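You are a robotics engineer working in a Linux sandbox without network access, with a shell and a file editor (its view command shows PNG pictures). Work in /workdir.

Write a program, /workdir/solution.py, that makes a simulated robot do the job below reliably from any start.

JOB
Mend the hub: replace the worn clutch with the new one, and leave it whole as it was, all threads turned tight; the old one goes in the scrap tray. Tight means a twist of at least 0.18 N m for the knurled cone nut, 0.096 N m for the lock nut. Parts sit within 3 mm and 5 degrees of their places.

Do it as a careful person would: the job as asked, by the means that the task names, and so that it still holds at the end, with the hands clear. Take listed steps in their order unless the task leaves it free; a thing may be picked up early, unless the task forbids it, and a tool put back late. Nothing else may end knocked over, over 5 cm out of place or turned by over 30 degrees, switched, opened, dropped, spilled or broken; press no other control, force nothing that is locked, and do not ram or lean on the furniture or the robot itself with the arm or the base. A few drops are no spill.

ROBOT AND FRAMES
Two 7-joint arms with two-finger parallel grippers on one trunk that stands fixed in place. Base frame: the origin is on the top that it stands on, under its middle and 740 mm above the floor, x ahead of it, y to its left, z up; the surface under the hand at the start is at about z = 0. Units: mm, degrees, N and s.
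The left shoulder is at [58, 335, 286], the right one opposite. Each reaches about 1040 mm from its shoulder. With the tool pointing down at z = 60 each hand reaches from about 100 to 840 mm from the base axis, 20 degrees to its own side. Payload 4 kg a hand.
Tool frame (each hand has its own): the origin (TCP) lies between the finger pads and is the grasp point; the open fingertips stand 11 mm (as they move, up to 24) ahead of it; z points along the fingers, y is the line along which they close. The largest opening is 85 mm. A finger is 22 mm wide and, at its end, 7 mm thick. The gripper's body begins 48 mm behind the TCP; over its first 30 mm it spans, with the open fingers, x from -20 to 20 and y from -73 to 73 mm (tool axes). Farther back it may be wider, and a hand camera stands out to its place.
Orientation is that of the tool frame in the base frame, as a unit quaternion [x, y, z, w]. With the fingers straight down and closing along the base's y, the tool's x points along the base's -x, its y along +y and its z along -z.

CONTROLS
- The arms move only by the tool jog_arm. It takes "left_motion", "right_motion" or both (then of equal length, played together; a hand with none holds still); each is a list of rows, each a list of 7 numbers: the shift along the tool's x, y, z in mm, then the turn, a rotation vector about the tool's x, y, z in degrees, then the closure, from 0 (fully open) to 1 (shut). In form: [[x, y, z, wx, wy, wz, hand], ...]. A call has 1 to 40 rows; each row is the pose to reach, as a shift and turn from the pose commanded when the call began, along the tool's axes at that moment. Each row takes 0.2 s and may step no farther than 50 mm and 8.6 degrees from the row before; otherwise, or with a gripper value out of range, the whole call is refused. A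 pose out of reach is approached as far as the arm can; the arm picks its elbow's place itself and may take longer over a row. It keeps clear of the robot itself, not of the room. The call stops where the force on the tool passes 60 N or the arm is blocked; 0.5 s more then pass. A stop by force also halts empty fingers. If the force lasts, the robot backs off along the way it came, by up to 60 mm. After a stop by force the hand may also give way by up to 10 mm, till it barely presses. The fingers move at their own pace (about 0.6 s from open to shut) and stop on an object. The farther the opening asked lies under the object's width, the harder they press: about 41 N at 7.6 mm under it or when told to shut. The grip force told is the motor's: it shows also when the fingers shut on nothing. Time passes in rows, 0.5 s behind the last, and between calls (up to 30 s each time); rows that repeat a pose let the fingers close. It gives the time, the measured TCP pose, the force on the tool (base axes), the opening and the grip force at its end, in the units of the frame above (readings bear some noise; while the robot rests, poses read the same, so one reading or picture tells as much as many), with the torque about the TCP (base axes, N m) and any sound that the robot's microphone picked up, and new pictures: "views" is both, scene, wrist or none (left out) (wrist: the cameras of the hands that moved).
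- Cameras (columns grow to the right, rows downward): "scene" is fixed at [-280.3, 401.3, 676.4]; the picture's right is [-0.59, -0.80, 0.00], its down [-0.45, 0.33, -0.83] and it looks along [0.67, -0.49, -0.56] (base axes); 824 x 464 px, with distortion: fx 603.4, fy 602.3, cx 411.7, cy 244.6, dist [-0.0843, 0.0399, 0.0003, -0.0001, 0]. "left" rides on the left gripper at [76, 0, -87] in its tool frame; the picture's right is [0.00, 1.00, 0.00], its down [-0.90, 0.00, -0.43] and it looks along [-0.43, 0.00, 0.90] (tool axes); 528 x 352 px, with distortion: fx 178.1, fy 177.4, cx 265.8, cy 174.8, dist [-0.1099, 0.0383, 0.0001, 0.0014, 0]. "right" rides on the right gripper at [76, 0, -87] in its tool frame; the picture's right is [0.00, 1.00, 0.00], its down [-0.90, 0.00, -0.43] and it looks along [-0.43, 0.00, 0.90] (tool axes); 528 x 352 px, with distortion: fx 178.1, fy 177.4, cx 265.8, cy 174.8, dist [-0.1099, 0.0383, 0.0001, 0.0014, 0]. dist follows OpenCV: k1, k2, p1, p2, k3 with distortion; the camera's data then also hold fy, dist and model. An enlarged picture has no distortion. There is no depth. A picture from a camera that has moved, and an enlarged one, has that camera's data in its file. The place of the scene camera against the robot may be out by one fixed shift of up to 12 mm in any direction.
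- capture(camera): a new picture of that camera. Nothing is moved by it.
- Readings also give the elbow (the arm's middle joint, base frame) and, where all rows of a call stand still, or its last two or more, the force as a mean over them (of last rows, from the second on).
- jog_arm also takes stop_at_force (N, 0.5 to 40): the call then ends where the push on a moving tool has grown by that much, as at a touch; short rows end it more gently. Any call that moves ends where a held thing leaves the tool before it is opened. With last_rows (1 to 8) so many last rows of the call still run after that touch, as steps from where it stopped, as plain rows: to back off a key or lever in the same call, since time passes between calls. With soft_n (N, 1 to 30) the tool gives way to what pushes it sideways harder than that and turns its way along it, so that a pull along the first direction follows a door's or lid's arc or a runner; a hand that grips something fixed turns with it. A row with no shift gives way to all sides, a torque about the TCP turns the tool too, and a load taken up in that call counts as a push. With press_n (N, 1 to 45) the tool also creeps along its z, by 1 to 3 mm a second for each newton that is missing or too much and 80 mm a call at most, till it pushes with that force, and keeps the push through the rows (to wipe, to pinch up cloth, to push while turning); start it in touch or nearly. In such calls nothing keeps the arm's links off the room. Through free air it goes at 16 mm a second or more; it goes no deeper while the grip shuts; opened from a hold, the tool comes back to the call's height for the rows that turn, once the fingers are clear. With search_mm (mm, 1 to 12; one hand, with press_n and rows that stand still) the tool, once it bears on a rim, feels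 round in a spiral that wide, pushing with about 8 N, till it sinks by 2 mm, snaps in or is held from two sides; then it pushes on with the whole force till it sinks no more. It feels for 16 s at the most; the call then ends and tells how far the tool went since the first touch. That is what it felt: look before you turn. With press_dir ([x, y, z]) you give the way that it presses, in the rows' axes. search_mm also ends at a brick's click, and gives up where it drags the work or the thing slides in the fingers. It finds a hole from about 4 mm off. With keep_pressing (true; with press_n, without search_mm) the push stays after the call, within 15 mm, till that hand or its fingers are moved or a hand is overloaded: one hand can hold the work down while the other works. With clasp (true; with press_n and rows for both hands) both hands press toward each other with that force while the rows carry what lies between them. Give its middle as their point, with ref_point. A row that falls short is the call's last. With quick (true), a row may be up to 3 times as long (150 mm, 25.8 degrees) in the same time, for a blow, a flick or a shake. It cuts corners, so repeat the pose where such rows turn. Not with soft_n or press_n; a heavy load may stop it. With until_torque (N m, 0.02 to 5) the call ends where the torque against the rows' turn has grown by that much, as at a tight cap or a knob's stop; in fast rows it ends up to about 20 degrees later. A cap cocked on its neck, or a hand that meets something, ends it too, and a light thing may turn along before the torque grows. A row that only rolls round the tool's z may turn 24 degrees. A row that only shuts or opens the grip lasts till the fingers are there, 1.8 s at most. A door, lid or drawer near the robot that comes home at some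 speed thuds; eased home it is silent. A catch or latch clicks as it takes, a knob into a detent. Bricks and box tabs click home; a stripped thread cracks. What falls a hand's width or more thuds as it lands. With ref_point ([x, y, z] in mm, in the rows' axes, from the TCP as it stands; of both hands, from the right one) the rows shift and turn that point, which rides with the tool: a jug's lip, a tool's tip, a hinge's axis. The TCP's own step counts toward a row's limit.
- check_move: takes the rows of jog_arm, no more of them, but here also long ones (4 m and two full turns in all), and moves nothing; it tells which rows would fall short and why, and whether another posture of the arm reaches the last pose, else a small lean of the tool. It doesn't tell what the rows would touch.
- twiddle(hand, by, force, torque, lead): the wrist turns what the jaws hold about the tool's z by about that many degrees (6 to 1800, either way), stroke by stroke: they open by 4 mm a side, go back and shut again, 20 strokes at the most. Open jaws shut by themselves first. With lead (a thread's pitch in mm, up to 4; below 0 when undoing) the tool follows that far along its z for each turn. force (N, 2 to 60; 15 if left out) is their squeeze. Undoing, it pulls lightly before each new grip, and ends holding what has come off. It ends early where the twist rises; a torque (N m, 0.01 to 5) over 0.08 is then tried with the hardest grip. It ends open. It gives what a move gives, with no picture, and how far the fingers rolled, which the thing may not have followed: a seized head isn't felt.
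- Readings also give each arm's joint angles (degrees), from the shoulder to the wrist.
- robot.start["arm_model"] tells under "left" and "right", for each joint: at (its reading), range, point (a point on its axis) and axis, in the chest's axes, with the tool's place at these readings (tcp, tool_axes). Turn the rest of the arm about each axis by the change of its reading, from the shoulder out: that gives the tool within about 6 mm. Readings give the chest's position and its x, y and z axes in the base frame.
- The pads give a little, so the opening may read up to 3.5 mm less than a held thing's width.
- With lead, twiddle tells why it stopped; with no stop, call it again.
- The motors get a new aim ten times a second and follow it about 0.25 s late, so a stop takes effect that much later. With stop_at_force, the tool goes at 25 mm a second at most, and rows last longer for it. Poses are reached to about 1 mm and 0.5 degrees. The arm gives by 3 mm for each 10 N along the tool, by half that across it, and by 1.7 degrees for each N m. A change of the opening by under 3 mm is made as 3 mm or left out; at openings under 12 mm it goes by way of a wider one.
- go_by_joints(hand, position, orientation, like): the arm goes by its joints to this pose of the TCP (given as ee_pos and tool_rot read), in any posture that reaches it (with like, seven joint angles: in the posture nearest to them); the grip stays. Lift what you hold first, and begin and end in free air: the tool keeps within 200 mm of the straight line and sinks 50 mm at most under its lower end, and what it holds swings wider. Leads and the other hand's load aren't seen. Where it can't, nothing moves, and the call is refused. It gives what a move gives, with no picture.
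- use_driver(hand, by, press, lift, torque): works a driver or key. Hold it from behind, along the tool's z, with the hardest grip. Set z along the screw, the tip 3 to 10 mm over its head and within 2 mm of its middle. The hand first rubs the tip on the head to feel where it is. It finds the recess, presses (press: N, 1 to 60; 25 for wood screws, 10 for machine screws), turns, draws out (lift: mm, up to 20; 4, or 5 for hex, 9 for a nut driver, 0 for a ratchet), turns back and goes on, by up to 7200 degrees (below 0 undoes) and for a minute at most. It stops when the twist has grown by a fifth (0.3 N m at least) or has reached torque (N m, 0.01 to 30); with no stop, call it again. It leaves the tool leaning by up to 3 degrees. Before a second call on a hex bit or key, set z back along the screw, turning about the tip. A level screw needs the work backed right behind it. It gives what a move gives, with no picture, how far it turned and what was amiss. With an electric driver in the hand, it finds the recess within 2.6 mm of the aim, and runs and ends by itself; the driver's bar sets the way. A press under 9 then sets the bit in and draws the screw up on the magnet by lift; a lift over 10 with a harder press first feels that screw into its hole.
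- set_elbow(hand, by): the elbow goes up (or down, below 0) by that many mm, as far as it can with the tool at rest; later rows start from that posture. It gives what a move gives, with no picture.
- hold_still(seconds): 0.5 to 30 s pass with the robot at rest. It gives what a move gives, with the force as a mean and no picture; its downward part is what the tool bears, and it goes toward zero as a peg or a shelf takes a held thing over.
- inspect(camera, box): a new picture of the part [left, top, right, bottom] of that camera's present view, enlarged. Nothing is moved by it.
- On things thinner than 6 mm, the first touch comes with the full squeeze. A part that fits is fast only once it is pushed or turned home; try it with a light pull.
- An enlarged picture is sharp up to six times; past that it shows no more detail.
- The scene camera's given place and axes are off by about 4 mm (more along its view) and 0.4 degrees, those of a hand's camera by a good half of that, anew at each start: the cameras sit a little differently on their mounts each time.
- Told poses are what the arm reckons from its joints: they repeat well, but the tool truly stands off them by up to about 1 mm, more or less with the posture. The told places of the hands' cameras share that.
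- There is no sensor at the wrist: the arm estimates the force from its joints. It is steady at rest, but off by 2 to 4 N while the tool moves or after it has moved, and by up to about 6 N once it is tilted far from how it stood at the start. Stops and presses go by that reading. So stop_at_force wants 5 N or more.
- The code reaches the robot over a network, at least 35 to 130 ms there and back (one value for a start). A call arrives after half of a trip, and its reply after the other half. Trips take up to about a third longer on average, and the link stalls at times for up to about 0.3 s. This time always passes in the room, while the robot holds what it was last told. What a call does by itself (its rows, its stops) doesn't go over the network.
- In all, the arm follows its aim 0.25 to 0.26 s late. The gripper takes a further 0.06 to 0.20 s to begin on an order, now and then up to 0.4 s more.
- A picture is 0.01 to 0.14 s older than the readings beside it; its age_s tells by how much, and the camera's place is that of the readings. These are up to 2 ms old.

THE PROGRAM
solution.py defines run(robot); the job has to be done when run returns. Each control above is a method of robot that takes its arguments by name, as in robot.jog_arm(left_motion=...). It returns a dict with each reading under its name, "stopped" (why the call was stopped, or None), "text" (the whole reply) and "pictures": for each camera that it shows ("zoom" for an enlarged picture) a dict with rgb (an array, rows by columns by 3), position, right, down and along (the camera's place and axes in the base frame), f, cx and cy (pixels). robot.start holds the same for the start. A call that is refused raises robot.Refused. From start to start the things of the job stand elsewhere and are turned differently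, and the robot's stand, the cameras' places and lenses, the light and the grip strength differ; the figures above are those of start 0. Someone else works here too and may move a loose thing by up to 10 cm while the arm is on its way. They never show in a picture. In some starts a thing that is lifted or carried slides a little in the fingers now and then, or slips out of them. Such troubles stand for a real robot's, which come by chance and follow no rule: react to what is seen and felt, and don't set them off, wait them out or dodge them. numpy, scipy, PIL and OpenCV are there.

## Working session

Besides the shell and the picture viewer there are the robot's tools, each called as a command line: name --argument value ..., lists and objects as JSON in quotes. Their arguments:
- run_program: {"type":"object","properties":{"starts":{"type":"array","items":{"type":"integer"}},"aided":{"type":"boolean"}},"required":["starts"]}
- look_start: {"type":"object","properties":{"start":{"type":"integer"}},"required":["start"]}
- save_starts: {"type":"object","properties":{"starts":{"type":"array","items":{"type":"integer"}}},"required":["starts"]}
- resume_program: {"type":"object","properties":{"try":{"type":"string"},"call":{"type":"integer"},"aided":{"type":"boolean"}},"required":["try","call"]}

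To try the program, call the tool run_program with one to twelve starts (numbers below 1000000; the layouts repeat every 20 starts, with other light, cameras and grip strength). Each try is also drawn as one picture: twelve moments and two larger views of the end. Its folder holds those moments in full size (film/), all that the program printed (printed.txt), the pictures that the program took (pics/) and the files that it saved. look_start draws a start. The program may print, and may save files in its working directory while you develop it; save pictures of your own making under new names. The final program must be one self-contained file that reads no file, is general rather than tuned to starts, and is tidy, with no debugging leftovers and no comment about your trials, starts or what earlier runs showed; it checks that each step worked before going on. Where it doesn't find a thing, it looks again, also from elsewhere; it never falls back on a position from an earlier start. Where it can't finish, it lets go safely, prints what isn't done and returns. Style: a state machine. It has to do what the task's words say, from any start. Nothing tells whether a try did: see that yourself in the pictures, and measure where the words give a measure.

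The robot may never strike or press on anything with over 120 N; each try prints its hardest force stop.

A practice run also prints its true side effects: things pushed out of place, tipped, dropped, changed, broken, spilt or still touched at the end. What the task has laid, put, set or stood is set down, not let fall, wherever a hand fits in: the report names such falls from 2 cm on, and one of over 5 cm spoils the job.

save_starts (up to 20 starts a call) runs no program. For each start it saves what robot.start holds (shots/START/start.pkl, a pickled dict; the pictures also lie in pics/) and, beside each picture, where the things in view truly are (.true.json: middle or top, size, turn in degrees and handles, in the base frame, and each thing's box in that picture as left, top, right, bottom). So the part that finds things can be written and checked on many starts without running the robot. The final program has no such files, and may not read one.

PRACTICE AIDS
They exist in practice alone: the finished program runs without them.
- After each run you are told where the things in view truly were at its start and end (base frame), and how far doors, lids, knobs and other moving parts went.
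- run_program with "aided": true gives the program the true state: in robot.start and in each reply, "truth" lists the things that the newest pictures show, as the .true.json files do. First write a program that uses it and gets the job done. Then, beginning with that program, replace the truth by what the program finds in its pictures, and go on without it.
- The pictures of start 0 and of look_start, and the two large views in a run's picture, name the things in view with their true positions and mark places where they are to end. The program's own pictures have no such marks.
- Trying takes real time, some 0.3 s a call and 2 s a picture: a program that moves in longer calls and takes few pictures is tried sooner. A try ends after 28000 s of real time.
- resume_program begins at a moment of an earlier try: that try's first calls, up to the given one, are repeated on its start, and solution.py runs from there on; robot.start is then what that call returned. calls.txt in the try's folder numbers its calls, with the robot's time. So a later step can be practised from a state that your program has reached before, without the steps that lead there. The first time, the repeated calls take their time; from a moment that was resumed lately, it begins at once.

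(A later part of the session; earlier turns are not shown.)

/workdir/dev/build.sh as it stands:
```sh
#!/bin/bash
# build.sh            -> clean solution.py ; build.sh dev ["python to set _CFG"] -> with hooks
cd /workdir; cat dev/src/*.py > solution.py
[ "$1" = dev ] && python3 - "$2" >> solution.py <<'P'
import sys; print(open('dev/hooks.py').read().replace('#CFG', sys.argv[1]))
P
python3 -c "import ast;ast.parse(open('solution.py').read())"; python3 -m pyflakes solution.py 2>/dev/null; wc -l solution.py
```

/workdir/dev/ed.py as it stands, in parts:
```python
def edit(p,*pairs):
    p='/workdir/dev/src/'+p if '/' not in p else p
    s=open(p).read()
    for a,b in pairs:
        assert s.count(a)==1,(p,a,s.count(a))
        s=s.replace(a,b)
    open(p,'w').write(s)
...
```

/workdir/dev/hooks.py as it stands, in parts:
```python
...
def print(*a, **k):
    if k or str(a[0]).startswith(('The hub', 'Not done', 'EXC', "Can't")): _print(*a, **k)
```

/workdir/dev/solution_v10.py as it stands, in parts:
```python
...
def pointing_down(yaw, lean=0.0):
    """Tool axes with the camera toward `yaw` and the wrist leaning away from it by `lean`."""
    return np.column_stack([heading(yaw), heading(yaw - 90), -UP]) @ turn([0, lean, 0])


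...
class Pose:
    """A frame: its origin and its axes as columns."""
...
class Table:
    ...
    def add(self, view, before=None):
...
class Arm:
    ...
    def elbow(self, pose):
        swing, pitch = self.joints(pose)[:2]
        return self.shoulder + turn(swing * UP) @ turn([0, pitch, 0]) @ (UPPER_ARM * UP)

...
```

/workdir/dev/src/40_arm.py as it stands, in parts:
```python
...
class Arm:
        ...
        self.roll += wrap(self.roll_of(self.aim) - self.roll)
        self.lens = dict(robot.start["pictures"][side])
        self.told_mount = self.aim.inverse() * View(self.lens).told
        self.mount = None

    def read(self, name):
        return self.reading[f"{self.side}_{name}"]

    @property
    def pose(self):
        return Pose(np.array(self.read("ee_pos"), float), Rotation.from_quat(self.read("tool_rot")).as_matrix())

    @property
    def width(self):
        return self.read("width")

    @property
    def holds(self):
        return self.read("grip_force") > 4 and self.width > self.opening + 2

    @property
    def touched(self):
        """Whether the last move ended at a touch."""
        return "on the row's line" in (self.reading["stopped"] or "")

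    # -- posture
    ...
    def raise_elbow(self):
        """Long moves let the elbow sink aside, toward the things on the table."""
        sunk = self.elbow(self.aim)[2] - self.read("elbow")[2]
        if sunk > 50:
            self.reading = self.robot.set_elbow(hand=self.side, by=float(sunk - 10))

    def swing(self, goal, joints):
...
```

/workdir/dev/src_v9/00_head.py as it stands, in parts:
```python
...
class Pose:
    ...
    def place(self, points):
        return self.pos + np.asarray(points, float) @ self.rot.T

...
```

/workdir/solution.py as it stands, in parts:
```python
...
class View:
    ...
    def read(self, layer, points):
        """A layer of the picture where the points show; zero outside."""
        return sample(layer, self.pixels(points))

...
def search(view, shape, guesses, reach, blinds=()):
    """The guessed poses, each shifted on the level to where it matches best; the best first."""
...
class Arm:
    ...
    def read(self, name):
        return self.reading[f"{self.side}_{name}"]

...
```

run_program --starts '[211,227,238,231,229,222,235,237]'

```text
start 211: the program ran to its end; ended at 899 s after 472 calls; force stops 0; side effects: none; picture: runs/048_start211/film.png
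truly, at the start (base frame, mm): clutch middle [166.0, -62.0, 12.0], turned -140.0 degrees; hub shell middle [160.0, 100.0, 74.0], turned -90.0 degrees; sprocket driver middle [160.0, 100.0, 112.0], turned -90.0 degrees; knurled cone nut middle [160.0, 100.0, 134.0], turned -90.0 degrees; lock nut middle [160.0, 100.0, 145.0], turned -90.0 degrees; scrap tray top [201.0, -252.0, 4.0], turned -81.0 degrees; hub leaflet middle [438.0, 129.0, 133.0], turned -99.0 degrees; scrap tray middle [201.0, -252.0, 14.0], turned -81.0 degrees
truly, at the end (base frame, mm): clutch middle [159.0, 100.0, 79.0], turned -159.0 degrees; hub shell middle [159.0, 100.0, 74.0], turned -95.0 degrees; sprocket driver middle [160.0, 101.0, 112.0], turned -91.0 degrees; knurled cone nut middle [160.0, 100.0, 134.0], turned 79.0 degrees; lock nut middle [160.0, 100.0, 145.0], turned 170.0 degrees; worn clutch middle [204.0, -251.0, 16.0], turned 24.0 degrees; scrap tray top [201.0, -252.0, 4.0], turned -81.0 degrees; scrap tray middle [201.0, -252.0, 14.0], turned -81.0 degrees; pump valve middle [250.0, -575.0, 36.0], turned -90.0 degrees; shampoo button middle [186.0, -560.0, 18.0], turned -90.0 degrees; pump valve middle [250.0, -630.0, 36.0], turned -90.0 degrees; pump holder middle [250.0, -630.0, 22.0], turned 0.0 degrees
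The hub is mended and the worn clutch is in the scrap tray.

start 227: the program ran to its end; ended at 782 s after 411 calls; force stops 0; side effects: none; picture: runs/048_start227/film.png
truly, at the start (base frame, mm): clutch middle [426.0, 210.0, 12.0], turned -174.0 degrees; hub shell middle [450.0, 90.0, 74.0], turned 180.0 degrees; sprocket driver middle [450.0, 90.0, 112.0], turned 180.0 degrees; knurled cone nut middle [450.0, 90.0, 134.0], turned 180.0 degrees; lock nut middle [450.0, 90.0, 145.0], turned 180.0 degrees; scrap tray top [100.0, -127.0, 4.0], turned 172.0 degrees; hub leaflet middle [533.0, -178.0, 133.0], turned 173.0 degrees; game leaflet middle [350.0, -476.0, 133.0], turned 0.0 degrees
truly, at the end (base frame, mm): clutch middle [449.0, 90.0, 79.0], turned 156.0 degrees; hub shell middle [450.0, 90.0, 74.0], turned -180.0 degrees; sprocket driver middle [450.0, 91.0, 112.0], turned 179.0 degrees; knurled cone nut middle [450.0, 90.0, 134.0], turned 33.0 degrees; lock nut middle [450.0, 90.0, 145.0], turned 60.0 degrees; worn clutch middle [100.0, -125.0, 16.0], turned 54.0 degrees; scrap tray top [100.0, -127.0, 4.0], turned 172.0 degrees; scrap tray middle [100.0, -127.0, 14.0], turned 172.0 degrees
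The hub is mended and the worn clutch is in the scrap tray.

start 238: the program ran to its end; ended at 844 s after 455 calls; force stops 0; side effects: none; picture: runs/048_start238/film.png
truly, at the start (base frame, mm): clutch middle [119.0, 84.0, 12.0], turned -4.0 degrees; hub shell middle [210.0, 100.0, 74.0], turned -90.0 degrees; sprocket driver middle [210.0, 100.0, 112.0], turned -90.0 degrees; knurled cone nut middle [210.0, 100.0, 134.0], turned -90.0 degrees; lock nut middle [210.0, 100.0, 145.0], turned -90.0 degrees; scrap tray top [320.0, -299.0, 4.0], turned -76.0 degrees; hub leaflet middle [423.0, 297.0, 133.0], turned -89.0 degrees; scrap tray middle [320.0, -299.0, 14.0], turned -76.0 degrees
truly, at the end (base frame, mm): clutch middle [211.0, 100.0, 79.0], turned -83.0 degrees; hub shell middle [210.0, 99.0, 74.0], turned -95.0 degrees; sprocket driver middle [209.0, 99.0, 112.0], turned -90.0 degrees; knurled cone nut middle [210.0, 100.0, 134.0], turned 141.0 degrees; lock nut middle [210.0, 100.0, 145.0], turned 150.0 degrees; worn clutch middle [326.0, -301.0, 16.0], turned -86.0 degrees; scrap tray top [320.0, -299.0, 4.0], turned -76.0 degrees; scrap tray middle [320.0, -299.0, 14.0], turned -76.0 degrees; pump valve middle [300.0, -575.0, 36.0], turned -90.0 degrees; shampoo button middle [236.0, -560.0, 18.0], turned -90.0 degrees; pump valve middle [300.0, -630.0, 36.0], turned -90.0 degrees; pump holder middle [300.0, -630.0, 22.0], turned 0.0 degrees; body wash button middle [236.0, -640.0, 18.0], turned -90.0 degrees; dispenser leaflet middle [519.0, -620.0, 133.0], turned -90.0 degrees; locking bar middle [186.0, -640.0, 9.0], turned -90.0 degrees
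The hub is mended and the worn clutch is in the scrap tray.

start 231: the program ran to its end; ended at 981 s after 538 calls; force stops 0; side effects: none; picture: runs/048_start231/film.png
truly, at the start (base frame, mm): clutch middle [166.0, -62.0, 12.0], turned -140.0 degrees; hub shell middle [160.0, 100.0, 74.0], turned -90.0 degrees; sprocket driver middle [160.0, 100.0, 112.0], turned -90.0 degrees; knurled cone nut middle [160.0, 100.0, 134.0], turned -90.0 degrees; lock nut middle [160.0, 100.0, 145.0], turned -90.0 degrees; scrap tray top [201.0, -252.0, 4.0], turned -81.0 degrees; hub leaflet middle [438.0, 129.0, 133.0], turned -99.0 degrees; scrap tray middle [201.0, -252.0, 14.0], turned -81.0 degrees
truly, at the end (base frame, mm): clutch middle [160.0, 100.0, 79.0], turned 96.0 degrees; hub shell middle [160.0, 100.0, 74.0], turned -90.0 degrees; sprocket driver middle [160.0, 100.0, 112.0], turned -90.0 degrees; knurled cone nut middle [160.0, 100.0, 134.0], turned 128.0 degrees; lock nut middle [160.0, 100.0, 145.0], turned 140.0 degrees; worn clutch middle [200.0, -251.0, 16.0], turned 31.0 degrees; scrap tray top [201.0, -252.0, 4.0], turned -81.0 degrees; scrap tray middle [201.0, -252.0, 14.0], turned -81.0 degrees; pump valve middle [250.0, -575.0, 36.0], turned -90.0 degrees; shampoo button middle [186.0, -560.0, 18.0], turned -90.0 degrees; pump valve middle [250.0, -630.0, 36.0], turned -90.0 degrees; pump holder middle [250.0, -630.0, 22.0], turned 0.0 degrees
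The hub is mended and the worn clutch is in the scrap tray.

start 229: the program ran to its end; ended at 823 s after 420 calls; force stops 0; side effects: none; picture: runs/048_start229/film.png
truly, at the start (base frame, mm): clutch middle [223.0, -26.0, 12.0], turned 132.0 degrees; hub shell middle [210.0, 100.0, 74.0], turned -90.0 degrees; sprocket driver middle [210.0, 100.0, 112.0], turned -90.0 degrees; knurled cone nut middle [210.0, 100.0, 134.0], turned -90.0 degrees; lock nut middle [210.0, 100.0, 145.0], turned -90.0 degrees; scrap tray top [258.0, -286.0, 4.0], turned -81.0 degrees; hub leaflet middle [464.0, 97.0, 133.0], turned -108.0 degrees; scrap tray middle [258.0, -286.0, 14.0], turned -81.0 degrees
truly, at the end (base frame, mm): clutch middle [209.0, 100.0, 79.0], turned 122.0 degrees; hub shell middle [209.0, 100.0, 74.0], turned -86.0 degrees; sprocket driver middle [209.0, 100.0, 112.0], turned -89.0 degrees; knurled cone nut middle [210.0, 100.0, 134.0], turned -134.0 degrees; lock nut middle [210.0, 100.0, 145.0], turned 160.0 degrees; worn clutch middle [261.0, -286.0, 16.0], turned -40.0 degrees; scrap tray top [258.0, -286.0, 4.0], turned -81.0 degrees; scrap tray middle [258.0, -286.0, 14.0], turned -81.0 degrees; pump valve middle [300.0, -575.0, 36.0], turned -90.0 degrees; shampoo button middle [236.0, -560.0, 18.0], turned -90.0 degrees; pump valve middle [300.0, -630.0, 36.0], turned -90.0 degrees; pump holder middle [300.0, -630.0, 22.0], turned 0.0 degrees; body wash button middle [236.0, -640.0, 18.0], turned -90.0 degrees; locking bar middle [186.0, -640.0, 9.0], turned -90.0 degrees; dispenser leaflet middle [519.0, -620.0, 133.0], turned -90.0 degrees
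The hub is mended and the worn clutch is in the scrap tray.

start 222: the program ran to its end; ended at 796 s after 439 calls; force stops 0; side effects: none; picture: runs/048_start222/film.png
truly, at the start (base frame, mm): clutch middle [114.0, -71.0, 12.0], turned 21.0 degrees; hub shell middle [160.0, 100.0, 74.0], turned -90.0 degrees; sprocket driver middle [160.0, 100.0, 112.0], turned -90.0 degrees; knurled cone nut middle [160.0, 100.0, 134.0], turned -90.0 degrees; lock nut middle [160.0, 100.0, 145.0], turned -90.0 degrees; scrap tray top [330.0, -256.0, 4.0], turned -105.0 degrees; hub leaflet middle [451.0, 248.0, 133.0], turned -72.0 degrees; scrap tray middle [330.0, -256.0, 14.0], turned -105.0 degrees
truly, at the end (base frame, mm): clutch middle [160.0, 100.0, 79.0], turned 20.0 degrees; hub shell middle [160.0, 100.0, 74.0], turned -85.0 degrees; sprocket driver middle [159.0, 100.0, 112.0], turned -89.0 degrees; knurled cone nut middle [160.0, 100.0, 134.0], turned 91.0 degrees; lock nut middle [160.0, 100.0, 145.0], turned 159.0 degrees; worn clutch middle [336.0, -259.0, 16.0], turned -124.0 degrees; scrap tray top [330.0, -256.0, 4.0], turned -105.0 degrees; scrap tray middle [330.0, -256.0, 14.0], turned -105.0 degrees; pump valve middle [250.0, -575.0, 36.0], turned -90.0 degrees; shampoo button middle [186.0, -560.0, 18.0], turned -90.0 degrees; dispenser leaflet middle [469.0, -620.0, 133.0], turned -90.0 degrees; pump valve middle [250.0, -630.0, 36.0], turned -90.0 degrees; pump holder middle [250.0, -630.0, 22.0], turned 0.0 degrees
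The hub is mended and the worn clutch is in the scrap tray.

start 235: the program ran to its end; ended at 830 s after 429 calls; force stops 0; side effects: none; picture: runs/048_start235/film.png
truly, at the start (base frame, mm): clutch middle [235.0, -133.0, 12.0], turned 54.0 degrees; hub shell middle [210.0, 0.0, 74.0], turned -90.0 degrees; sprocket driver middle [210.0, 0.0, 112.0], turned -90.0 degrees; knurled cone nut middle [210.0, 0.0, 134.0], turned -90.0 degrees; lock nut middle [210.0, 0.0, 145.0], turned -90.0 degrees; scrap tray top [387.0, -244.0, 4.0], turned -63.0 degrees; hub leaflet middle [415.0, 75.0, 133.0], turned -99.0 degrees; scrap tray middle [387.0, -244.0, 14.0], turned -63.0 degrees
truly, at the end (base frame, mm): clutch middle [209.0, 0.0, 79.0], turned -139.0 degrees; hub shell middle [210.0, 0.0, 74.0], turned -91.0 degrees; sprocket driver middle [211.0, 0.0, 112.0], turned -90.0 degrees; knurled cone nut middle [210.0, 0.0, 134.0], turned 111.0 degrees; lock nut middle [210.0, 0.0, 145.0], turned 150.0 degrees; worn clutch middle [387.0, -242.0, 16.0], turned 130.0 degrees; scrap tray top [387.0, -244.0, 4.0], turned -63.0 degrees; scrap tray middle [387.0, -244.0, 14.0], turned -63.0 degrees; hub leaflet middle [415.0, 75.0, 133.0], turned -99.0 degrees
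The hub is mended and the worn clutch is in the scrap tray.

start 237: the program ran to its end; ended at 782 s after 402 calls; force stops 0; side effects: none; picture: runs/048_start237/film.png
truly, at the start (base frame, mm): clutch middle [90.0, -49.0, 12.0], turned 13.0 degrees; hub shell middle [160.0, 100.0, 74.0], turned -90.0 degrees; sprocket driver middle [160.0, 100.0, 112.0], turned -90.0 degrees; knurled cone nut middle [160.0, 100.0, 134.0], turned -90.0 degrees; lock nut middle [160.0, 100.0, 145.0], turned -90.0 degrees; scrap tray top [290.0, -284.0, 4.0], turned -83.0 degrees; hub leaflet middle [439.0, 225.0, 133.0], turned -89.0 degrees; scrap tray middle [290.0, -284.0, 14.0], turned -83.0 degrees; game leaflet middle [726.0, 0.0, 133.0], turned 90.0 degrees
truly, at the end (base frame, mm): clutch middle [161.0, 100.0, 79.0], turned 0.0 degrees; hub shell middle [159.0, 100.0, 74.0], turned -90.0 degrees; sprocket driver middle [160.0, 100.0, 112.0], turned -91.0 degrees; knurled cone nut middle [160.0, 100.0, 134.0], turned 117.0 degrees; lock nut middle [160.0, 100.0, 145.0], turned 139.0 degrees; worn clutch middle [294.0, -287.0, 16.0], turned -110.0 degrees; scrap tray top [290.0, -284.0, 4.0], turned -83.0 degrees; scrap tray middle [290.0, -284.0, 14.0], turned -83.0 degrees; pump valve middle [250.0, -575.0, 36.0], turned -90.0 degrees; shampoo button middle [186.0, -560.0, 18.0], turned -90.0 degrees; pump valve middle [250.0, -630.0, 36.0], turned -90.0 degrees; pump holder middle [250.0, -630.0, 22.0], turned 0.0 degrees; dispenser leaflet middle [469.0, -620.0, 133.0], turned -90.0 degrees; body wash button middle [186.0, -640.0, 18.0], turned -90.0 degrees
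The hub is mended and the worn clutch is in the scrap tray.
```

```bash
cd /workdir && dev/build.sh && python3 dev/lint.py && cp solution.py dev/solution_v10.py && for f in runs/048_start*/log.txt; do echo "== $f"; grep -E "TROUBLE|REFUSED" $f | cut -c1-140; python3 - $f <<'P'
import re,sys
L=open(sys.argv[1]).read().split('\n'); st=''; show=0
for l in L:
    if l.startswith('STATE'): st=l.split()[1]
    m=re.search(r'#(\d+) (\w+) t=(\d+) p=\[(.*?)\].* F=\[(.*?)\].*q12=\[(-?\d+), (-?\d+)\] q3567=\[(.*?)\]',l)
    if m:
        if abs(int(m[6]))>140: show=3
        if show: show-=1; print('  ',st,m[1],m[2],m[4],'F',m[5],'q12',m[6],m[7],m[8], l[l.index('ez=')+6:][:70])
P
done
```

```text
1933 solution.py
lint done 1933 lines
== runs/048_start211/log.txt
  #199 REFUSED set_elbow 400.9008832098706 is not a number from -400 to 400
TROUBLE scrap 400.9008832098706 is not a number from -400 to 400
TROUBLE pick_up the lock nut isn't where it was
== runs/048_start222/log.txt
TROUBLE pick_up the part has left the fingers
== runs/048_start227/log.txt
   scrap 188 jog12   75.5 -145.2  229.7 F 1 0 0 q12 141 -32 43, 17, 57, 26  
   scrap 189 jog12   97.8 -126.6  229.7 F -1  2 -1 q12 176 -32 75, 22, 73, 118  
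   scrap 190 set0   98.  -126.9  229.2 F  0  2 -1 q12 164 -14 81, 8, 68, 141  
   scrap 191 jog4   98.1 -126.9  380.5 F  0  1 -2 q12 145 -25 38, 15, 93, 122  
   scrap 192 go_0 120.3  -5.7 379.8 F  0 -2 -1 q12 86 2 8, 0, 87, 126  
   scrap 193 jog2 120.6  -5.8 419.7 F  0  0 -1 q12 86 2 7, 0, 94, 126  
== runs/048_start229/log.txt
== runs/048_start231/log.txt
TROUBLE put_on the part has left the fingers
TROUBLE pick_up the fingers missed the cone nut
== runs/048_start235/log.txt
  #203 REFUSED go_by_joints it found no way there; nothing moved
  #203 REFUSED go_by_joints it found no way there; nothing moved
  #203 REFUSED go_by_joints it found no way there; nothing moved
  #203 REFUSED go_by_joints it found no way there; nothing moved
   scrap 200 set0  388.6 -242.2  229.9 F 1 2 1 q12 146 -22 127, 9, 69, 128  
   scrap 201 jog5  388.2 -242.9   84.5 F 0 1 1 q12 156 -37 139, 22, 45, 120  
   scrap 202 jog8  388.6 -243.1  380.6 F  0  0 -1 q12 138 -4 122, 4, 87, 134  
   scrap 203 jog2  388.3 -242.6  380.5 F 0 3 1 q12 143 -14 125, 3, 96, 132  
   scrap 204 jog10  388.7 -242.6   83.9 F -1  0  2 q12 156 -37 139, 22, 45, 120  
   scrap 207 jog10  389.3 -243.6   37.4 F 2 0 7 q12 158 -44 141, 30, 39, 114  
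   scrap 208 jog1  389.2 -243.7   37.3 F 2 2 2 q12 158 -44 141, 30, 39, 114  
   scrap 209 jog3  388.8 -242.9   90.4 F 2 1 0 q12 154 -37 135, 24, 47, 118  
   pick_up 212 jog6  388.7 -242.9  319.8 F 2 2 2 q12 138 -7 120, 6, 76, 131  
   pick_up 213 go_0 285.2 -88.5 319.7 F 2 0 1 q12 52 3 6, 0, 76, 74  
== runs/048_start237/log.txt
== runs/048_start238/log.txt
  #233 REFUSED go_by_joints it found no way there; nothing moved
TROUBLE pick_up the hand met something
```

```bash
cd /workdir && grep -n -B12 -A6 "REFUSED set_elbow" runs/048_start211/log.txt | cut -c1-210; echo; grep -n -B22 -A14 "TROUBLE pick_up the hand met" runs/048_start238/log.txt | cut -c1-230
```

```text
190-   #185 SEE worn clutch hub m=0.86 [159.2 100.4  79.2] tilt=0 az=-0  
191-  #186 jog8 t=382 p=[164.1  94.5  94.7] yaw=130 ln=34.8 F=[ 2  0 -2] w=49.6 g=0 tz=0.15 q12=[19, 46] q3567=[-50, -2, 15, 76] ez=583 
192-  #188 jog1 t=385 p=[164.3  94.5  95.2] yaw=130 ln=34.7 F=[ 2  0 -2] w=31.1 g=37 tz=0.14 q12=[19, 46] q3567=[-50, -2, 15, 76] ez=584 
193-  #189 jog21 t=390 p=[164.7  94.7 196.5] yaw=130 ln=35.1 F=[ 2  0 -1] w=31.1 g=38 tz=0.16 q12=[12, 33] q3567=[-58, -8, 32, 75] ez=640 
194-STATE scrap #189 t=390 stack=0 held=worn clutch
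195-  #191 jog2 t=391 p=[164.1  94.3 230.1] yaw=130 ln=35.1 F=[ 0  1 -2] w=31.1 g=38 tz=-0.06 q12=[9, 30] q3567=[-61, -10, 38, 74] ez=654 
196-  #192 jog14 t=394 p=[ 209.5 -305.5  230.4] yaw=100 ln=12.1 F=[ 1 -1 -2] w=31.1 g=37 tz=-0.02 q12=[-52, -16] q3567=[-27, -18, 68, 134] ez=689 
197-   APPROACH n=24 got=0
198-   TRAY True [ 200. -250.    0.] 
199-  #196 jog13 t=399 p=[ 205.7 -275.2  230. ] yaw=-0 ln=18.6 F=[ 2 -1  0] w=31.1 g=37 tz=0.10 q12=[-80, -57] q3567=[-17, -32, 86, 70] ez=512 
200-  #197 set0 t=400 p=[ 205.3 -275.5  230. ] yaw=0 ln=18.6 F=[ 2 -1  0] w=31.1 g=38 tz=0.08 q12=[-80, -57] q3567=[-17, -32, 86, 71] ez=513 
201-  #198 jog13 t=403 p=[ 200.5 -245.6  229.5] yaw=260 ln=25.0 F=[ 0 -1 -1] w=31.1 g=37 tz=-0.01 q12=[-99, -88] q3567=[-30, -28, 113, -27] ez=295 
202:  #199 REFUSED set_elbow 400.9008832098706 is not a number from -400 to 400
203-TROUBLE scrap 400.9008832098706 is not a number from -400 to 400
204-STATE recover #198 t=403 stack=0 held=worn clutch
205-STATE scrap #199 t=404 stack=0 held=worn clutch
206-  #200 check : row 3 (row 3: the arm would meet the robot's body; short by 20.0 mm and 23.0 degrees; another posture
207-  #201 check : row 3 (row 3: the arm would meet the robot's body; short by 9.0 mm and 7.0 degrees; another posture o
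208-  #203 jog5 t=407 p=[ 190.6 -194.1  230.1] yaw=-80 ln=11.8 F=[ 2  0 -1] w=31.1 g=38 tz=-0.04 q12=[-85, -78] q3567=[-33, -34, 112, -24] ez=367 

223-STATE set_down #220 t=430 stack=0 held=new clutch
224-  #222 jog7 t=434 p=[120.2  84.3 234.3] yaw=50 ln=-0.1 F=[ 0  0 -1] w=32.8 g=41 tz=-0.15 q12=[-68, -25] q3567=[-132, -20, 68, -9] ez=665 
225-  #223 jog3 t=435 p=[109.7 149.5 233.8] yaw=30 ln=-0.1 F=[-1  1  1] w=32.8 g=41 tz=0.01 q12=[-69, -34] q3567=[-130, -26, 74, -29] ez=631 
226-  #224 jog7 t=437 p=[109.6 149.8  54.3] yaw=30 ln=-0.1 F=[ 0  0 -1] w=32.8 g=41 tz=0.02 q12=[-75, -47] q3567=[-142, -36, 49, -21] ez=572 
227-   APPROACH n=23 got=0
228-   #226 SEE new clutch held m=0.46 [109.9 149.8  41.5] tilt=0 az=-20  seen-hold=[ 0.1 -0.   0.3] pitch=-0.4
229-  #227 jog7 t=440 p=[109.3 150.2  24.4] yaw=30 ln=-0.1 F=[-1 -2  6] w=32.8 g=41 tz=0.00 q12=[-77, -49] q3567=[-146, -37, 45, -20] ez=559 
230-  #228 jog1 t=442 p=[109.3 150.1  24.3] yaw=30 ln=-0.1 F=[0 0 1] w=50.0 g=0 tz=0.03 q12=[-77, -49] q3567=[-145, -37, 45, -20] ez=559 
231-  #229 jog3 t=443 p=[109.7 150.   76.2] yaw=30 ln=0.0 F=[-1  1  0] w=50.0 g=0 tz=-0.13 q12=[-75, -44] q3567=[-141, -34, 52, -22] ez=584 
232-   #231 SEE new clutch table m=0.54 [109.7 150.2  12. ] tilt=0 az=-20  
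233-   #231 SEE new clutch table m=0.53 [109.7 150.2  11.9] tilt=0 az=-20  
234-STATE pick_up #231 t=444 stack=0 held=None
235-  #232 jog7 t=447 p=[109.5 149.8 319. ] yaw=30 ln=-0.1 F=[0 0 0] w=50.0 g=0 tz=-0.02 q12=[-72, -29] q3567=[-134, -21, 86, -34] ez=650 
236-  #233 REFUSED go_by_joints it found no way there; nothing moved
237-  #233 go_0 t=456 p=[ 97.8  -2.1 319.8] yaw=208 ln=-0.0 F=[-1  0  0] w=50.0 g=0 tz=0.11 q12=[79, 4] q3567=[-5, 0, 76, 125] ez=706 
238-  #234 go_0 t=458 p=[115.6 155.  319.5] yaw=208 ln=-0.0 F=[0 0 0] w=50.0 g=0 tz=-0.08 q12=[82, 25] q3567=[-3, 1, 83, 124] ez=668 
239-  #236 jog6 t=460 p=[114.9 155.  320.2] yaw=219 ln=33.9 F=[1 1 0] w=50.0 g=0 tz=0.12 q12=[67, 48] q3567=[-17, -10, 117, 135] ez=566 
240-  #237 jog6 t=462 p=[118.6 157.9  82.9] yaw=219 ln=34.1 F=[-1  1  1] w=50.0 g=0 tz=0.22 q12=[65, 60] q3567=[-17, -6, 86, 144] ez=496 
241-   APPROACH n=5 got=0
242-   #239 SEE new clutch table m=0.49 [108.7 150.7  12. ] tilt=0 az=-20  
243-   #239 SEE new clutch table m=0.50 [108.7 150.7  12. ] tilt=0 az=-20  
244-  #240 jog6 t=465 p=[118.  158.7  52.8] yaw=219 ln=34.0 F=[0 0 1] w=50.0 g=0 tz=0.17 q12=[65, 63] q3567=[-17, -5, 84, 145] ez=480 
245:TROUBLE pick_up the hand met something
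246-STATE recover #240 t=465 stack=0 held=None
247-  #242 jog8 t=468 p=[118.1 157.7 210.9] yaw=219 ln=33.9 F=[0 2 1] w=50.0 g=0 tz=-0.01 q12=[65, 52] q3567=[-18, -7, 101, 140] ez=547 
248-STATE pick_up #242 t=468 stack=0 held=None
249-  #244 jog3 t=470 p=[115.7 152.3 210.1] yaw=200 ln=34.9 F=[-1  0  0] w=50.0 g=0 tz=0.07 q12=[60, 46] q3567=[-16, -16, 90, 130] ez=579 
250-  #245 jog3 t=471 p=[116.3 152.9  83.1] yaw=200 ln=35.0 F=[1 1 1] w=50.0 g=0 tz=0.02 q12=[60, 56] q3567=[-15, -15, 75, 136] ez=526 
251-   APPROACH n=3 got=0
252-   #247 SEE new clutch table m=0.56 [108.9 150.8  12.1] tilt=0 az=-20  
253-   #247 SEE new clutch table m=0.57 [108.9 150.8  12.1] tilt=0 az=-20  
254-  #248 jog6 t=474 p=[115.9 153.2  53.9] yaw=200 ln=34.9 F=[1 1 2] w=50.0 g=0 tz=0.18 q12=[60, 58] q3567=[-15, -14, 72, 137] ez=509 
255-  #249 jog1 t=474 p=[115.9 153.2  53.9] yaw=200 ln=34.9 F=[1 1 2] w=50.0 g=0 tz=0.21 q12=[60, 58] q3567=[-15, -14, 72, 137] ez=510 
256-  #251 jog6 t=477 p=[116.2 153.6  28.9] yaw=200 ln=34.9 F=[1 1 1] w=50.0 g=0 tz=0.13 q12=[60, 61] q3567=[-15, -14, 70, 138] ez=494 
257-  #253 jog1 t=479 p=[115.9 153.2  29. ] yaw=200 ln=34.9 F=[0 1 1] w=32.5 g=39 tz=0.06 q12=[60, 60] q3567=[-15, -14, 70, 138] ez=494 
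258-  #254 jog6 t=481 p=[116.3 153.3  55.2] yaw=200 ln=34.9 F=[1 1 0] w=32.5 g=39 tz=-0.11 q12=[60, 58] q3567=[-14, -15, 72, 137] ez=511 
259-STATE put_on #254 t=481 stack=0 held=new clutch
```

```bash
cd /workdir && python3 - <<'P'
import re,glob,sys
sys.path.insert(0,'dev')
import numpy as np
from solution_v10 import *
class A(Arm):
    def __init__(s): s.shoulder=np.array([60,-335,286.]); s.roll=0
a=A(); n=0; out=[]
for f in sorted(glob.glob('runs/0*_start*/log.txt')):
    if not re.search(r'runs/(026|028|031|036|037|048)',f): continue
    n+=1
    for l in open(f):
        if l.startswith('STATE'): st=l.split()[1]
        m=re.search(r'#(\d+) (\w+) t=(\d+) p=\[(.*?)\] yaw=(\S+) ln=(\S+) .*q3567=\[(.*?)\] ez=(\d+)',l)
        if not m: continue
        p=Pose(np.array(m[4].split(),float),pointing_down(float(m[5]),float(m[6])))
        if p.pos[1]>500: continue
        sunk=a.elbow(p)[2]-int(m[8])
        out.append((f[5:17],st,m[1],m[2],round(sunk),int(m[8]),m[4]))
print(n,'runs')
S=[o for o in out if o[3].startswith('set')]
print('after set_elbow',len(S),np.percentile([o[4] for o in S],[50,75,90,97,100]))
for o in S:
    if o[4]>70: print(o)
print('lowest elbows'); seen=set()
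for o in sorted(out,key=lambda o:-o[4]):
    if o[0] not in seen and len(seen)<12: seen.add(o[0]); print(o)
P
```

```text
66 runs
after set_elbow 116 [ 14.    15.    17.   126.55 339.  ]
('026_start116', 'put_on', '247', 'set0', 319, 360, '213.2  93.7 195.9')
('028_start111', 'scrap', '188', 'set0', 115, 579, ' 157.2 -216.2  229.7')
('031_start149', 'put_on', '283', 'set0', 77, 609, '213.2  93.8 197.8')
('036_start156', 'put_on', '247', 'set0', 325, 354, '213.9  93.5 195.7')
('048_start211', 'scrap', '197', 'set0', 136, 513, ' 205.3 -275.5  230. ')
('048_start211', 'scrap', '204', 'set0', 339, 367, ' 190.7 -194.4  230.1')
lowest elbows
('048_start211', 'scrap', '198', 'jog13', 411, 295, ' 200.5 -245.6  229.5')
('036_start156', 'put_on', '253', 'jog18', 355, 279, '213.7  93.8  95.3')
('026_start116', 'put_on', '253', 'jog18', 350, 284, '213.4  93.5  93.9')
('031_start149', 'set_down', '293', 'jog7', 285, 412, '233.6 -87.6 198.2')
('037_start165', 'put_on', '255', 'jog10', 261, 409, '215.4  45.  195.9')
('026_start114', 'measure_hub', '33', 'jog6', 250, 428, '210.   52.8 195.2')
('031_start132', 'measure_hub', '33', 'jog6', 249, 430, '210.3  48.7 194.9')
('036_start154', 'measure_hub', '33', 'jog6', 249, 430, '207.2  50.7 195. ')
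('026_start101', 'measure_hub', '33', 'jog6', 248, 431, '209.2  49.1 194.5')
('028_start104', 'measure_hub', '33', 'jog6', 248, 422, '108.2 100.6 195.1')
('028_start112', 'measure_hub', '33', 'jog6', 248, 431, '207.3  48.5 195.1')
('037_start161', 'measure_hub', '33', 'jog6', 248, 430, '210.6  52.9 195. ')
```

```bash
cd /workdir && python3 - <<'P'
import sys; sys.path.insert(0,'dev')
from ed import edit
edit('40_arm.py',('''    @property
    def wound_up(self):
        """Whether the shoulder has turned nearly to its end."""
        return abs(self.read("joint angles")[0]) > 150
''','''    @property
    def sag(self):
        """How far the elbow hangs under its highest place."""
        return self.elbow(self.aim)[2] - self.read("elbow")[2]

    @property
    def wound_up(self):
        """Whether the shoulder has turned nearly to its end, or so that it leaves the elbow hanging low."""
        return abs(self.read("joint angles")[0]) > 150 or self.sag > 100
'''),('''        sunk = self.elbow(self.aim)[2] - self.read("elbow")[2]
        if sunk > 50:
            self.reading = self.robot.set_elbow(hand=self.side, by=float(sunk - 10))
''','''        if self.sag > 50:
            self.reading = self.robot.set_elbow(hand=self.side, by=float(min(self.sag - 10, 400)))
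'''))
P
dev/build.sh && python3 dev/lint.py && dev/build.sh dev
```

```text
1937 solution.py
lint done 1937 lines
2130 solution.py
```

run_program --starts '[236,251,249,256,245,247]'

```text
start 236: the program ran to its end; ended at 847 s after 434 calls; force stops 0; side effects: none; picture: runs/049_start236/film.png
truly, at the start (base frame, mm): clutch middle [367.0, -132.0, 12.0], turned -48.0 degrees; hub shell middle [210.0, 100.0, 74.0], turned -90.0 degrees; sprocket driver middle [210.0, 100.0, 112.0], turned -90.0 degrees; knurled cone nut middle [210.0, 100.0, 134.0], turned -90.0 degrees; lock nut middle [210.0, 100.0, 145.0], turned -90.0 degrees; scrap tray top [368.0, -232.0, 4.0], turned -90.0 degrees; hub leaflet middle [530.0, 73.0, 133.0], turned -85.0 degrees
truly, at the end (base frame, mm): clutch middle [210.0, 99.0, 79.0], turned 142.0 degrees; hub shell middle [211.0, 100.0, 74.0], turned -90.0 degrees; sprocket driver middle [210.0, 100.0, 112.0], turned -90.0 degrees; knurled cone nut middle [210.0, 100.0, 134.0], turned 121.0 degrees; lock nut middle [210.0, 100.0, 145.0], turned -131.0 degrees; worn clutch middle [367.0, -229.0, 16.0], turned -95.0 degrees; scrap tray top [368.0, -232.0, 4.0], turned -90.0 degrees; scrap tray middle [368.0, -232.0, 14.0], turned -90.0 degrees; pump valve middle [300.0, -575.0, 36.0], turned -90.0 degrees; shampoo button middle [236.0, -560.0, 18.0], turned -90.0 degrees
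The hub is mended and the worn clutch is in the scrap tray.

start 251: the program ran to its end; ended at 795 s after 417 calls; force stops 0; side effects: none; picture: runs/049_start251/film.png
truly, at the start (base frame, mm): clutch middle [166.0, -62.0, 12.0], turned -140.0 degrees; hub shell middle [160.0, 100.0, 74.0], turned -90.0 degrees; sprocket driver middle [160.0, 100.0, 112.0], turned -90.0 degrees; knurled cone nut middle [160.0, 100.0, 134.0], turned -90.0 degrees; lock nut middle [160.0, 100.0, 145.0], turned -90.0 degrees; scrap tray top [201.0, -252.0, 4.0], turned -81.0 degrees; hub leaflet middle [438.0, 129.0, 133.0], turned -99.0 degrees
truly, at the end (base frame, mm): clutch middle [159.0, 100.0, 79.0], turned -151.0 degrees; hub shell middle [160.0, 100.0, 74.0], turned -90.0 degrees; sprocket driver middle [159.0, 101.0, 112.0], turned -91.0 degrees; knurled cone nut middle [160.0, 100.0, 134.0], turned 110.0 degrees; lock nut middle [160.0, 100.0, 145.0], turned 150.0 degrees; worn clutch middle [200.0, -251.0, 16.0], turned 43.0 degrees; scrap tray top [201.0, -252.0, 4.0], turned -81.0 degrees; scrap tray middle [201.0, -252.0, 14.0], turned -81.0 degrees; pump valve middle [250.0, -575.0, 36.0], turned -90.0 degrees; shampoo button middle [186.0, -560.0, 18.0], turned -90.0 degrees; pump valve middle [250.0, -630.0, 36.0], turned -90.0 degrees; pump holder middle [250.0, -630.0, 22.0], turned 0.0 degrees
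The hub is mended and the worn clutch is in the scrap tray.

start 249: the program ran to its end; ended at 807 s after 415 calls; force stops 0; side effects: none; picture: runs/049_start249/film.png
truly, at the start (base frame, mm): clutch middle [223.0, -26.0, 12.0], turned 132.0 degrees; hub shell middle [210.0, 100.0, 74.0], turned -90.0 degrees; sprocket driver middle [210.0, 100.0, 112.0], turned -90.0 degrees; knurled cone nut middle [210.0, 100.0, 134.0], turned -90.0 degrees; lock nut middle [210.0, 100.0, 145.0], turned -90.0 degrees; scrap tray top [258.0, -286.0, 4.0], turned -81.0 degrees; hub leaflet middle [464.0, 97.0, 133.0], turned -108.0 degrees; scrap tray middle [258.0, -286.0, 14.0], turned -81.0 degrees
truly, at the end (base frame, mm): clutch middle [209.0, 101.0, 79.0], turned 122.0 degrees; hub shell middle [209.0, 100.0, 74.0], turned -91.0 degrees; sprocket driver middle [209.0, 100.0, 112.0], turned -88.0 degrees; knurled cone nut middle [210.0, 100.0, 134.0], turned -115.0 degrees; lock nut middle [210.0, 100.0, 145.0], turned 160.0 degrees; worn clutch middle [259.0, -283.0, 16.0], turned 21.0 degrees; scrap tray top [258.0, -286.0, 4.0], turned -81.0 degrees; scrap tray middle [258.0, -286.0, 14.0], turned -81.0 degrees; pump valve middle [300.0, -575.0, 36.0], turned -90.0 degrees; shampoo button middle [236.0, -560.0, 18.0], turned -90.0 degrees; pump valve middle [300.0, -630.0, 36.0], turned -90.0 degrees; pump holder middle [300.0, -630.0, 22.0], turned 0.0 degrees; body wash button middle [236.0, -640.0, 18.0], turned -90.0 degrees; locking bar middle [186.0, -640.0, 9.0], turned -90.0 degrees
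The hub is mended and the worn clutch is in the scrap tray.

start 256: the program ran to its end; ended at 799 s after 419 calls; force stops 0; side effects: none; picture: runs/049_start256/film.png
truly, at the start (base frame, mm): clutch middle [367.0, -132.0, 12.0], turned -48.0 degrees; hub shell middle [210.0, 100.0, 74.0], turned -90.0 degrees; sprocket driver middle [210.0, 100.0, 112.0], turned -90.0 degrees; knurled cone nut middle [210.0, 100.0, 134.0], turned -90.0 degrees; lock nut middle [210.0, 100.0, 145.0], turned -90.0 degrees; scrap tray top [368.0, -232.0, 4.0], turned -90.0 degrees; scrap tray middle [368.0, -232.0, 14.0], turned -90.0 degrees; hub leaflet middle [530.0, 73.0, 133.0], turned -85.0 degrees
truly, at the end (base frame, mm): clutch middle [209.0, 100.0, 79.0], turned 141.0 degrees; hub shell middle [210.0, 99.0, 74.0], turned -90.0 degrees; sprocket driver middle [210.0, 100.0, 112.0], turned -90.0 degrees; knurled cone nut middle [210.0, 100.0, 134.0], turned 128.0 degrees; lock nut middle [210.0, 100.0, 145.0], turned -141.0 degrees; worn clutch middle [368.0, -236.0, 16.0], turned -103.0 degrees; scrap tray top [368.0, -232.0, 4.0], turned -90.0 degrees; scrap tray middle [368.0, -232.0, 14.0], turned -90.0 degrees; pump valve middle [300.0, -575.0, 36.0], turned -90.0 degrees; shampoo button middle [236.0, -560.0, 18.0], turned -90.0 degrees; dispenser leaflet middle [519.0, -620.0, 133.0], turned -90.0 degrees; pump valve middle [300.0, -630.0, 36.0], turned -90.0 degrees
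The hub is mended and the worn clutch is in the scrap tray.

start 245: the program ran to its end; ended at 987 s after 539 calls; force stops 0; side effects: none; picture: runs/049_start245/film.png
truly, at the start (base frame, mm): clutch middle [99.0, -25.0, 12.0], turned -141.0 degrees; hub shell middle [210.0, 50.0, 74.0], turned -90.0 degrees; sprocket driver middle [210.0, 50.0, 112.0], turned -90.0 degrees; knurled cone nut middle [210.0, 50.0, 134.0], turned -90.0 degrees; lock nut middle [210.0, 50.0, 145.0], turned -90.0 degrees; scrap tray top [214.0, -164.0, 4.0], turned 119.0 degrees; hub leaflet middle [467.0, 143.0, 133.0], turned -84.0 degrees; scrap tray middle [214.0, -164.0, 14.0], turned 119.0 degrees
truly, at the end (base frame, mm): clutch middle [211.0, 50.0, 79.0], turned -141.0 degrees; hub shell middle [210.0, 50.0, 74.0], turned -15.0 degrees; sprocket driver middle [210.0, 51.0, 112.0], turned -91.0 degrees; knurled cone nut middle [210.0, 50.0, 134.0], turned 110.0 degrees; lock nut middle [210.0, 50.0, 145.0], turned 150.0 degrees; worn clutch middle [209.0, -161.0, 16.0], turned 44.0 degrees; scrap tray top [214.0, -164.0, 4.0], turned 119.0 degrees; scrap tray middle [214.0, -164.0, 14.0], turned 119.0 degrees
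The hub is mended and the worn clutch is in the scrap tray.

start 247: the program ran to its end; ended at 1176 s after 609 calls; force stops 0; side effects: none; picture: runs/049_start247/film.png
truly, at the start (base frame, mm): clutch middle [426.0, 210.0, 12.0], turned -174.0 degrees; hub shell middle [450.0, 90.0, 74.0], turned 180.0 degrees; sprocket driver middle [450.0, 90.0, 112.0], turned 180.0 degrees; knurled cone nut middle [450.0, 90.0, 134.0], turned 180.0 degrees; lock nut middle [450.0, 90.0, 145.0], turned 180.0 degrees; scrap tray top [100.0, -127.0, 4.0], turned 172.0 degrees; hub leaflet middle [533.0, -178.0, 133.0], turned 173.0 degrees
truly, at the end (base frame, mm): clutch middle [451.0, 90.0, 79.0], turned 156.0 degrees; hub shell middle [450.0, 90.0, 74.0], turned -65.0 degrees; sprocket driver middle [451.0, 91.0, 112.0], turned 179.0 degrees; knurled cone nut middle [450.0, 90.0, 134.0], turned -40.0 degrees; lock nut middle [450.0, 90.0, 145.0], turned 60.0 degrees; worn clutch middle [98.0, -130.0, 16.0], turned 40.0 degrees; scrap tray top [100.0, -127.0, 4.0], turned 172.0 degrees; scrap tray middle [100.0, -127.0, 14.0], turned 172.0 degrees
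The hub is mended and the worn clutch is in the scrap tray.
```

```bash
cd /workdir && dev/build.sh && python3 dev/lint.py && cp solution.py dev/solution_v10.py && python3 - <<'P'
import re,glob,sys
sys.path.insert(0,'dev')
import numpy as np
from solution_v10 import *
class A(Arm):
    def __init__(s): s.shoulder=np.array([60,-335,286.]); s.roll=0
a=A()
for f in sorted(glob.glob('runs/049_start*/log.txt')):
    print('==',f); show=0; low=999; fmax=0
    for l in open(f):
        if l.startswith('STATE'): st=l.split()[1]
        if 'TROUBLE' in l or 'REFUSED' in l: print('  ',l.strip()[:110])
        m=re.search(r'#(\d+) (\w+) t=(\d+) p=\[(.*?)\] yaw=(\S+) ln=(\S+) F=\[(.*?)\].*q12=\[(.*?)\] q3567=\[(.*?)\] ez=(\d+)',l)
        if not m: continue
        p=Pose(np.array(m[4].split(),float),pointing_down(float(m[5]),float(m[6])))
        if p.pos[1]>500: continue
        sunk=a.elbow(p)[2]-int(m[10]); low=min(low,int(m[10])); fmax=max(fmax,np.linalg.norm(np.array(m[7].split(),float)))
        if m[2]=='set0' and sunk>100 or abs(int(m[8].split(',')[0]))>150: show=6
        if show: show-=1; print('     ',st,m[1],m[2],m[4],'q12',m[8],'q3567',m[9],'ez',m[10])
    print('   lowest elbow',low,'max force',round(fmax))
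P
diff dev/solution_v9.py solution.py | head -150
```

```text
1937 solution.py
lint done 1937 lines
== runs/049_start236/log.txt
      put_on 231 set0 214.2  92.6 196.1 q12 5, 80 q3567 -112, -106, -71, 175 ez 363
      put_on 232 jog5 212.5  92.5 355.6 q12 32, 62 q3567 -120, -115, -117, 175 ez 491
      put_on 239 jog15 147.4 116.6 379.8 q12 40, 55 q3567 -113, -120, -114, 172 ez 534
   #240 REFUSED go_by_joints it found no way there; nothing moved
   #240 REFUSED go_by_joints it found no way there; nothing moved
   #240 REFUSED go_by_joints it found no way there; nothing moved
   #240 REFUSED go_by_joints it found no way there; nothing moved
      put_on 240 jog4 214.4  92.9 379.1 q12 14, 70 q3567 -134, -116, -94, 175 ez 433
      put_on 241 set0 213.9  93.2 379.2 q12 14, 70 q3567 -134, -116, -94, 175 ez 434
      put_on 242 jog7 214.   92.2 195.4 q12 10, 89 q3567 -122, -100, -84, 172 ez 297
      put_on 243 set0 214.3  92.4 195.6 q12 5, 81 q3567 -112, -106, -72, 175 ez 357
      put_on 246 jog1 214.4  93.  185.7 q12 5, 82 q3567 -112, -104, -71, 175 ez 351
      put_on 248 jog7 213.8  93.  179.1 q12 5, 83 q3567 -111, -104, -70, 175 ez 345
      put_on 249 jog2 213.7  92.9  99.5 q12 4, 89 q3567 -101, -93, -64, 175 ez 298
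      put_on 250 jog2 213.8  93.4  95.2 q12 4, 90 q3567 -100, -93, -64, 175 ez 295
      put_on 251 jog1 213.8  93.3  95.2 q12 4, 90 q3567 -100, -93, -64, 175 ez 295
   lowest elbow 295 max force 9
== runs/049_start245/log.txt
      search_for 66 jog2 127.9 -78.7 203.9 q12 154, -24 q3567 71, 21, 47, 24 ez 672
      search_for 67 jog3 127.9 -79.2 319.5 q12 145, -16 q3567 55, 13, 78, 26 ez 692
      search_for 68 go_0 145.8 -11.3 320.2 q12 78, 3 q3567 3, 0, 76, 46 ez 706
      search_for 69 jog2 128.5 -78.9 320.3 q12 73, -12 q3567 8, -9, 70, 58 ez 697
      search_for 70 jog3 128.3 -79.8 203.5 q12 72, -4 q3567 9, -14, 45, 67 ez 706
      unscrew 73 jog1 128.2 -79.8 203.9 q12 72, -4 q3567 9, -14, 45, 67 ez 706
   TROUBLE put_on the part has left the fingers
   lowest elbow 431 max force 10
== runs/049_start247/log.txt
      scrap 189 jog11  100.4 -127.9  230.1 q12 175, -37 q3567 72, 24, 74, 103 ez 625
      scrap 190 set0  100.4 -127.8  230.  q12 160, -15 q3567 79, 7, 67, 134 ez 694
      scrap 191 jog4  100.1 -127.   380.4 q12 143, -24 q3567 38, 14, 93, 113 ez 672
      scrap 192 go_0 123.7  -5.8 379.9 q12 91, 2 q3567 13, 0, 87, 126 ez 706
      scrap 193 jog2 124.1  -6.  420.3 q12 90, 2 q3567 12, 0, 94, 126 ez 706
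      scrap 194 jog5  100.1 -127.9  419.9 q12 86, -8 q3567 14, -5, 104, 147 ez 702
      scrap 195 jog12  100.6 -127.6   83.2 q12 78, 20 q3567 10, -17, 33, 168 ez 680
   TROUBLE pick_up the shell isn't where it was
   TROUBLE put_on the part has left the fingers
   TROUBLE put_on the cone nut stops 8 mm over its seat
   lowest elbow 334 max force 7
== runs/049_start249/log.txt
   lowest elbow 425 max force 8
== runs/049_start251/log.txt
   lowest elbow 422 max force 10
== runs/049_start256/log.txt
   lowest elbow 425 max force 8
704a705,709
>     @property
>     def touched(self):
>         """Whether the last move ended at a touch."""
>         return "on the row's line" in (self.reading["stopped"] or "")
> 
757a763,772
>     @property
>     def sag(self):
>         """How far the elbow hangs under its highest place."""
>         return self.elbow(self.aim)[2] - self.read("elbow")[2]
> 
>     @property
>     def wound_up(self):
>         """Whether the shoulder has turned nearly to its end, or so that it leaves the elbow hanging low."""
>         return abs(self.read("joint angles")[0]) > 150 or self.sag > 100
> 
770,772c785,787
<         pose, stopped = self.pose, self.reading["stopped"] or ""
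<         arrived = not stopped and "press_n" not in options and goal.near(pose, 5, 3)
<         if "on the row's line" in stopped:
---
>         pose = self.pose
>         arrived = not self.reading["stopped"] and "press_n" not in options and goal.near(pose, 5, 3)
>         if self.touched:
847,849c862,863
<         sunk = self.elbow(self.aim)[2] - self.read("elbow")[2]
<         if sunk > 50:
<             self.reading = self.robot.set_elbow(hand=self.side, by=float(sunk - 10))
---
>         if self.sag > 50:
>             self.reading = self.robot.set_elbow(hand=self.side, by=float(min(self.sag - 10, 400)))
857a872,879
>     def unwind(self, goal):
>         """Swing to `goal`, into the posture with the elbow straight up; tells whether there was a way."""
>         try:
>             self.swing(goal, self.joints(goal))
>         except self.robot.Refused:
>             return False
>         return True
> 
1032,1033c1054,1055
<     def travel(self, goal):
<         """Follow the route; go by feel on a leg that passes close by something."""
---
>     def travel(self, goal, afresh=False):
>         """Follow the route; go by feel on a leg that passes close by something. Start afresh if the arm winds up."""
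1042a1065,1068
>                     if arm.wound_up and not afresh:
>                         self.straighten(goal)
>                         self.travel(goal, afresh=True)
>                         return
1044,1046c1070,1072
<     def straighten(self, toward):
<         """Rise, and go by the joints into a posture with the elbow straight up, high over a pose."""
<         arm, level = self.arm, HIGH + (60 if self.held else 0)
---
>     def rise(self, level):
>         """Get the hand up to a level. With a joint at its end, it may have to keep its lean or to go aside."""
>         arm = self.arm
1048a1075,1078
>         for shift in (0 * UP, *(70 * heading(ANY_YAW[::4]))):
>             goal = Pose(at(arm.aim.pos + shift, level), arm.aim.rot)
>             if arm.aim.pos[2] < level - 15 and self.is_clear([goal]) and arm.can_pass([goal]):
>                 arm.feel(goal, 15)
1050a1081,1089
> 
>     def straighten(self, toward):
>         """Rise, and go by the joints into a posture with the elbow straight up, high over a pose.
> 
>         A twisted arm has to unwind nearer to the shoulder first, where its upper arm stands upright.
>         """
>         arm, level = self.arm, HIGH + (60 if self.held else 0)
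>         self.rise(level)
>         way, roll = arm.azimuth(toward.pos), np.clip(arm.roll_of(toward), -125, 125)
1052,1055c1091,1094
<         goal = arm.over(arm.shoulder + reach * heading(arm.azimuth(toward.pos)), level,
<                         np.clip(arm.roll_of(toward), -125, 125))
<         with suppress(arm.robot.Refused):
<             arm.swing(goal, arm.joints(goal))
---
>         goal, *detours = (arm.over(arm.shoulder + out * heading(angle), level, roll)
>                           for out, angle in ((reach, way), (330, way), (330, way / 2), (330, 0)))
>         if not arm.unwind(goal) and any(arm.unwind(detour) for detour in detours):
>             arm.unwind(goal)
1067c1106
<                     self.travel(pose.shifted(height * UP))
---
>                     self.travel(pose.shifted(height * UP), afresh)
1872c1911
<         """Put down what is held, get the hand clear and tell what is left to do."""
---
>         """Put down what is held, but never let it fall; get the hand clear and tell what is left to do."""
1879,1881c1918,1919
<             if bench.held:
<                 arm.loaded = False
<                 arm.feel(Pose(at(arm.aim.pos, 25), arm.aim.rot), 9)
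---
>             arm.loaded = False
>             if bench.held and (arm.feel(Pose(at(arm.aim.pos, 25), arm.aim.rot), 9) or arm.touched):
1882a1921
>                 bench.held = None
1886a1926
>         left += [f"the {bench.held.name} is still in the hand"] if bench.held else []
```

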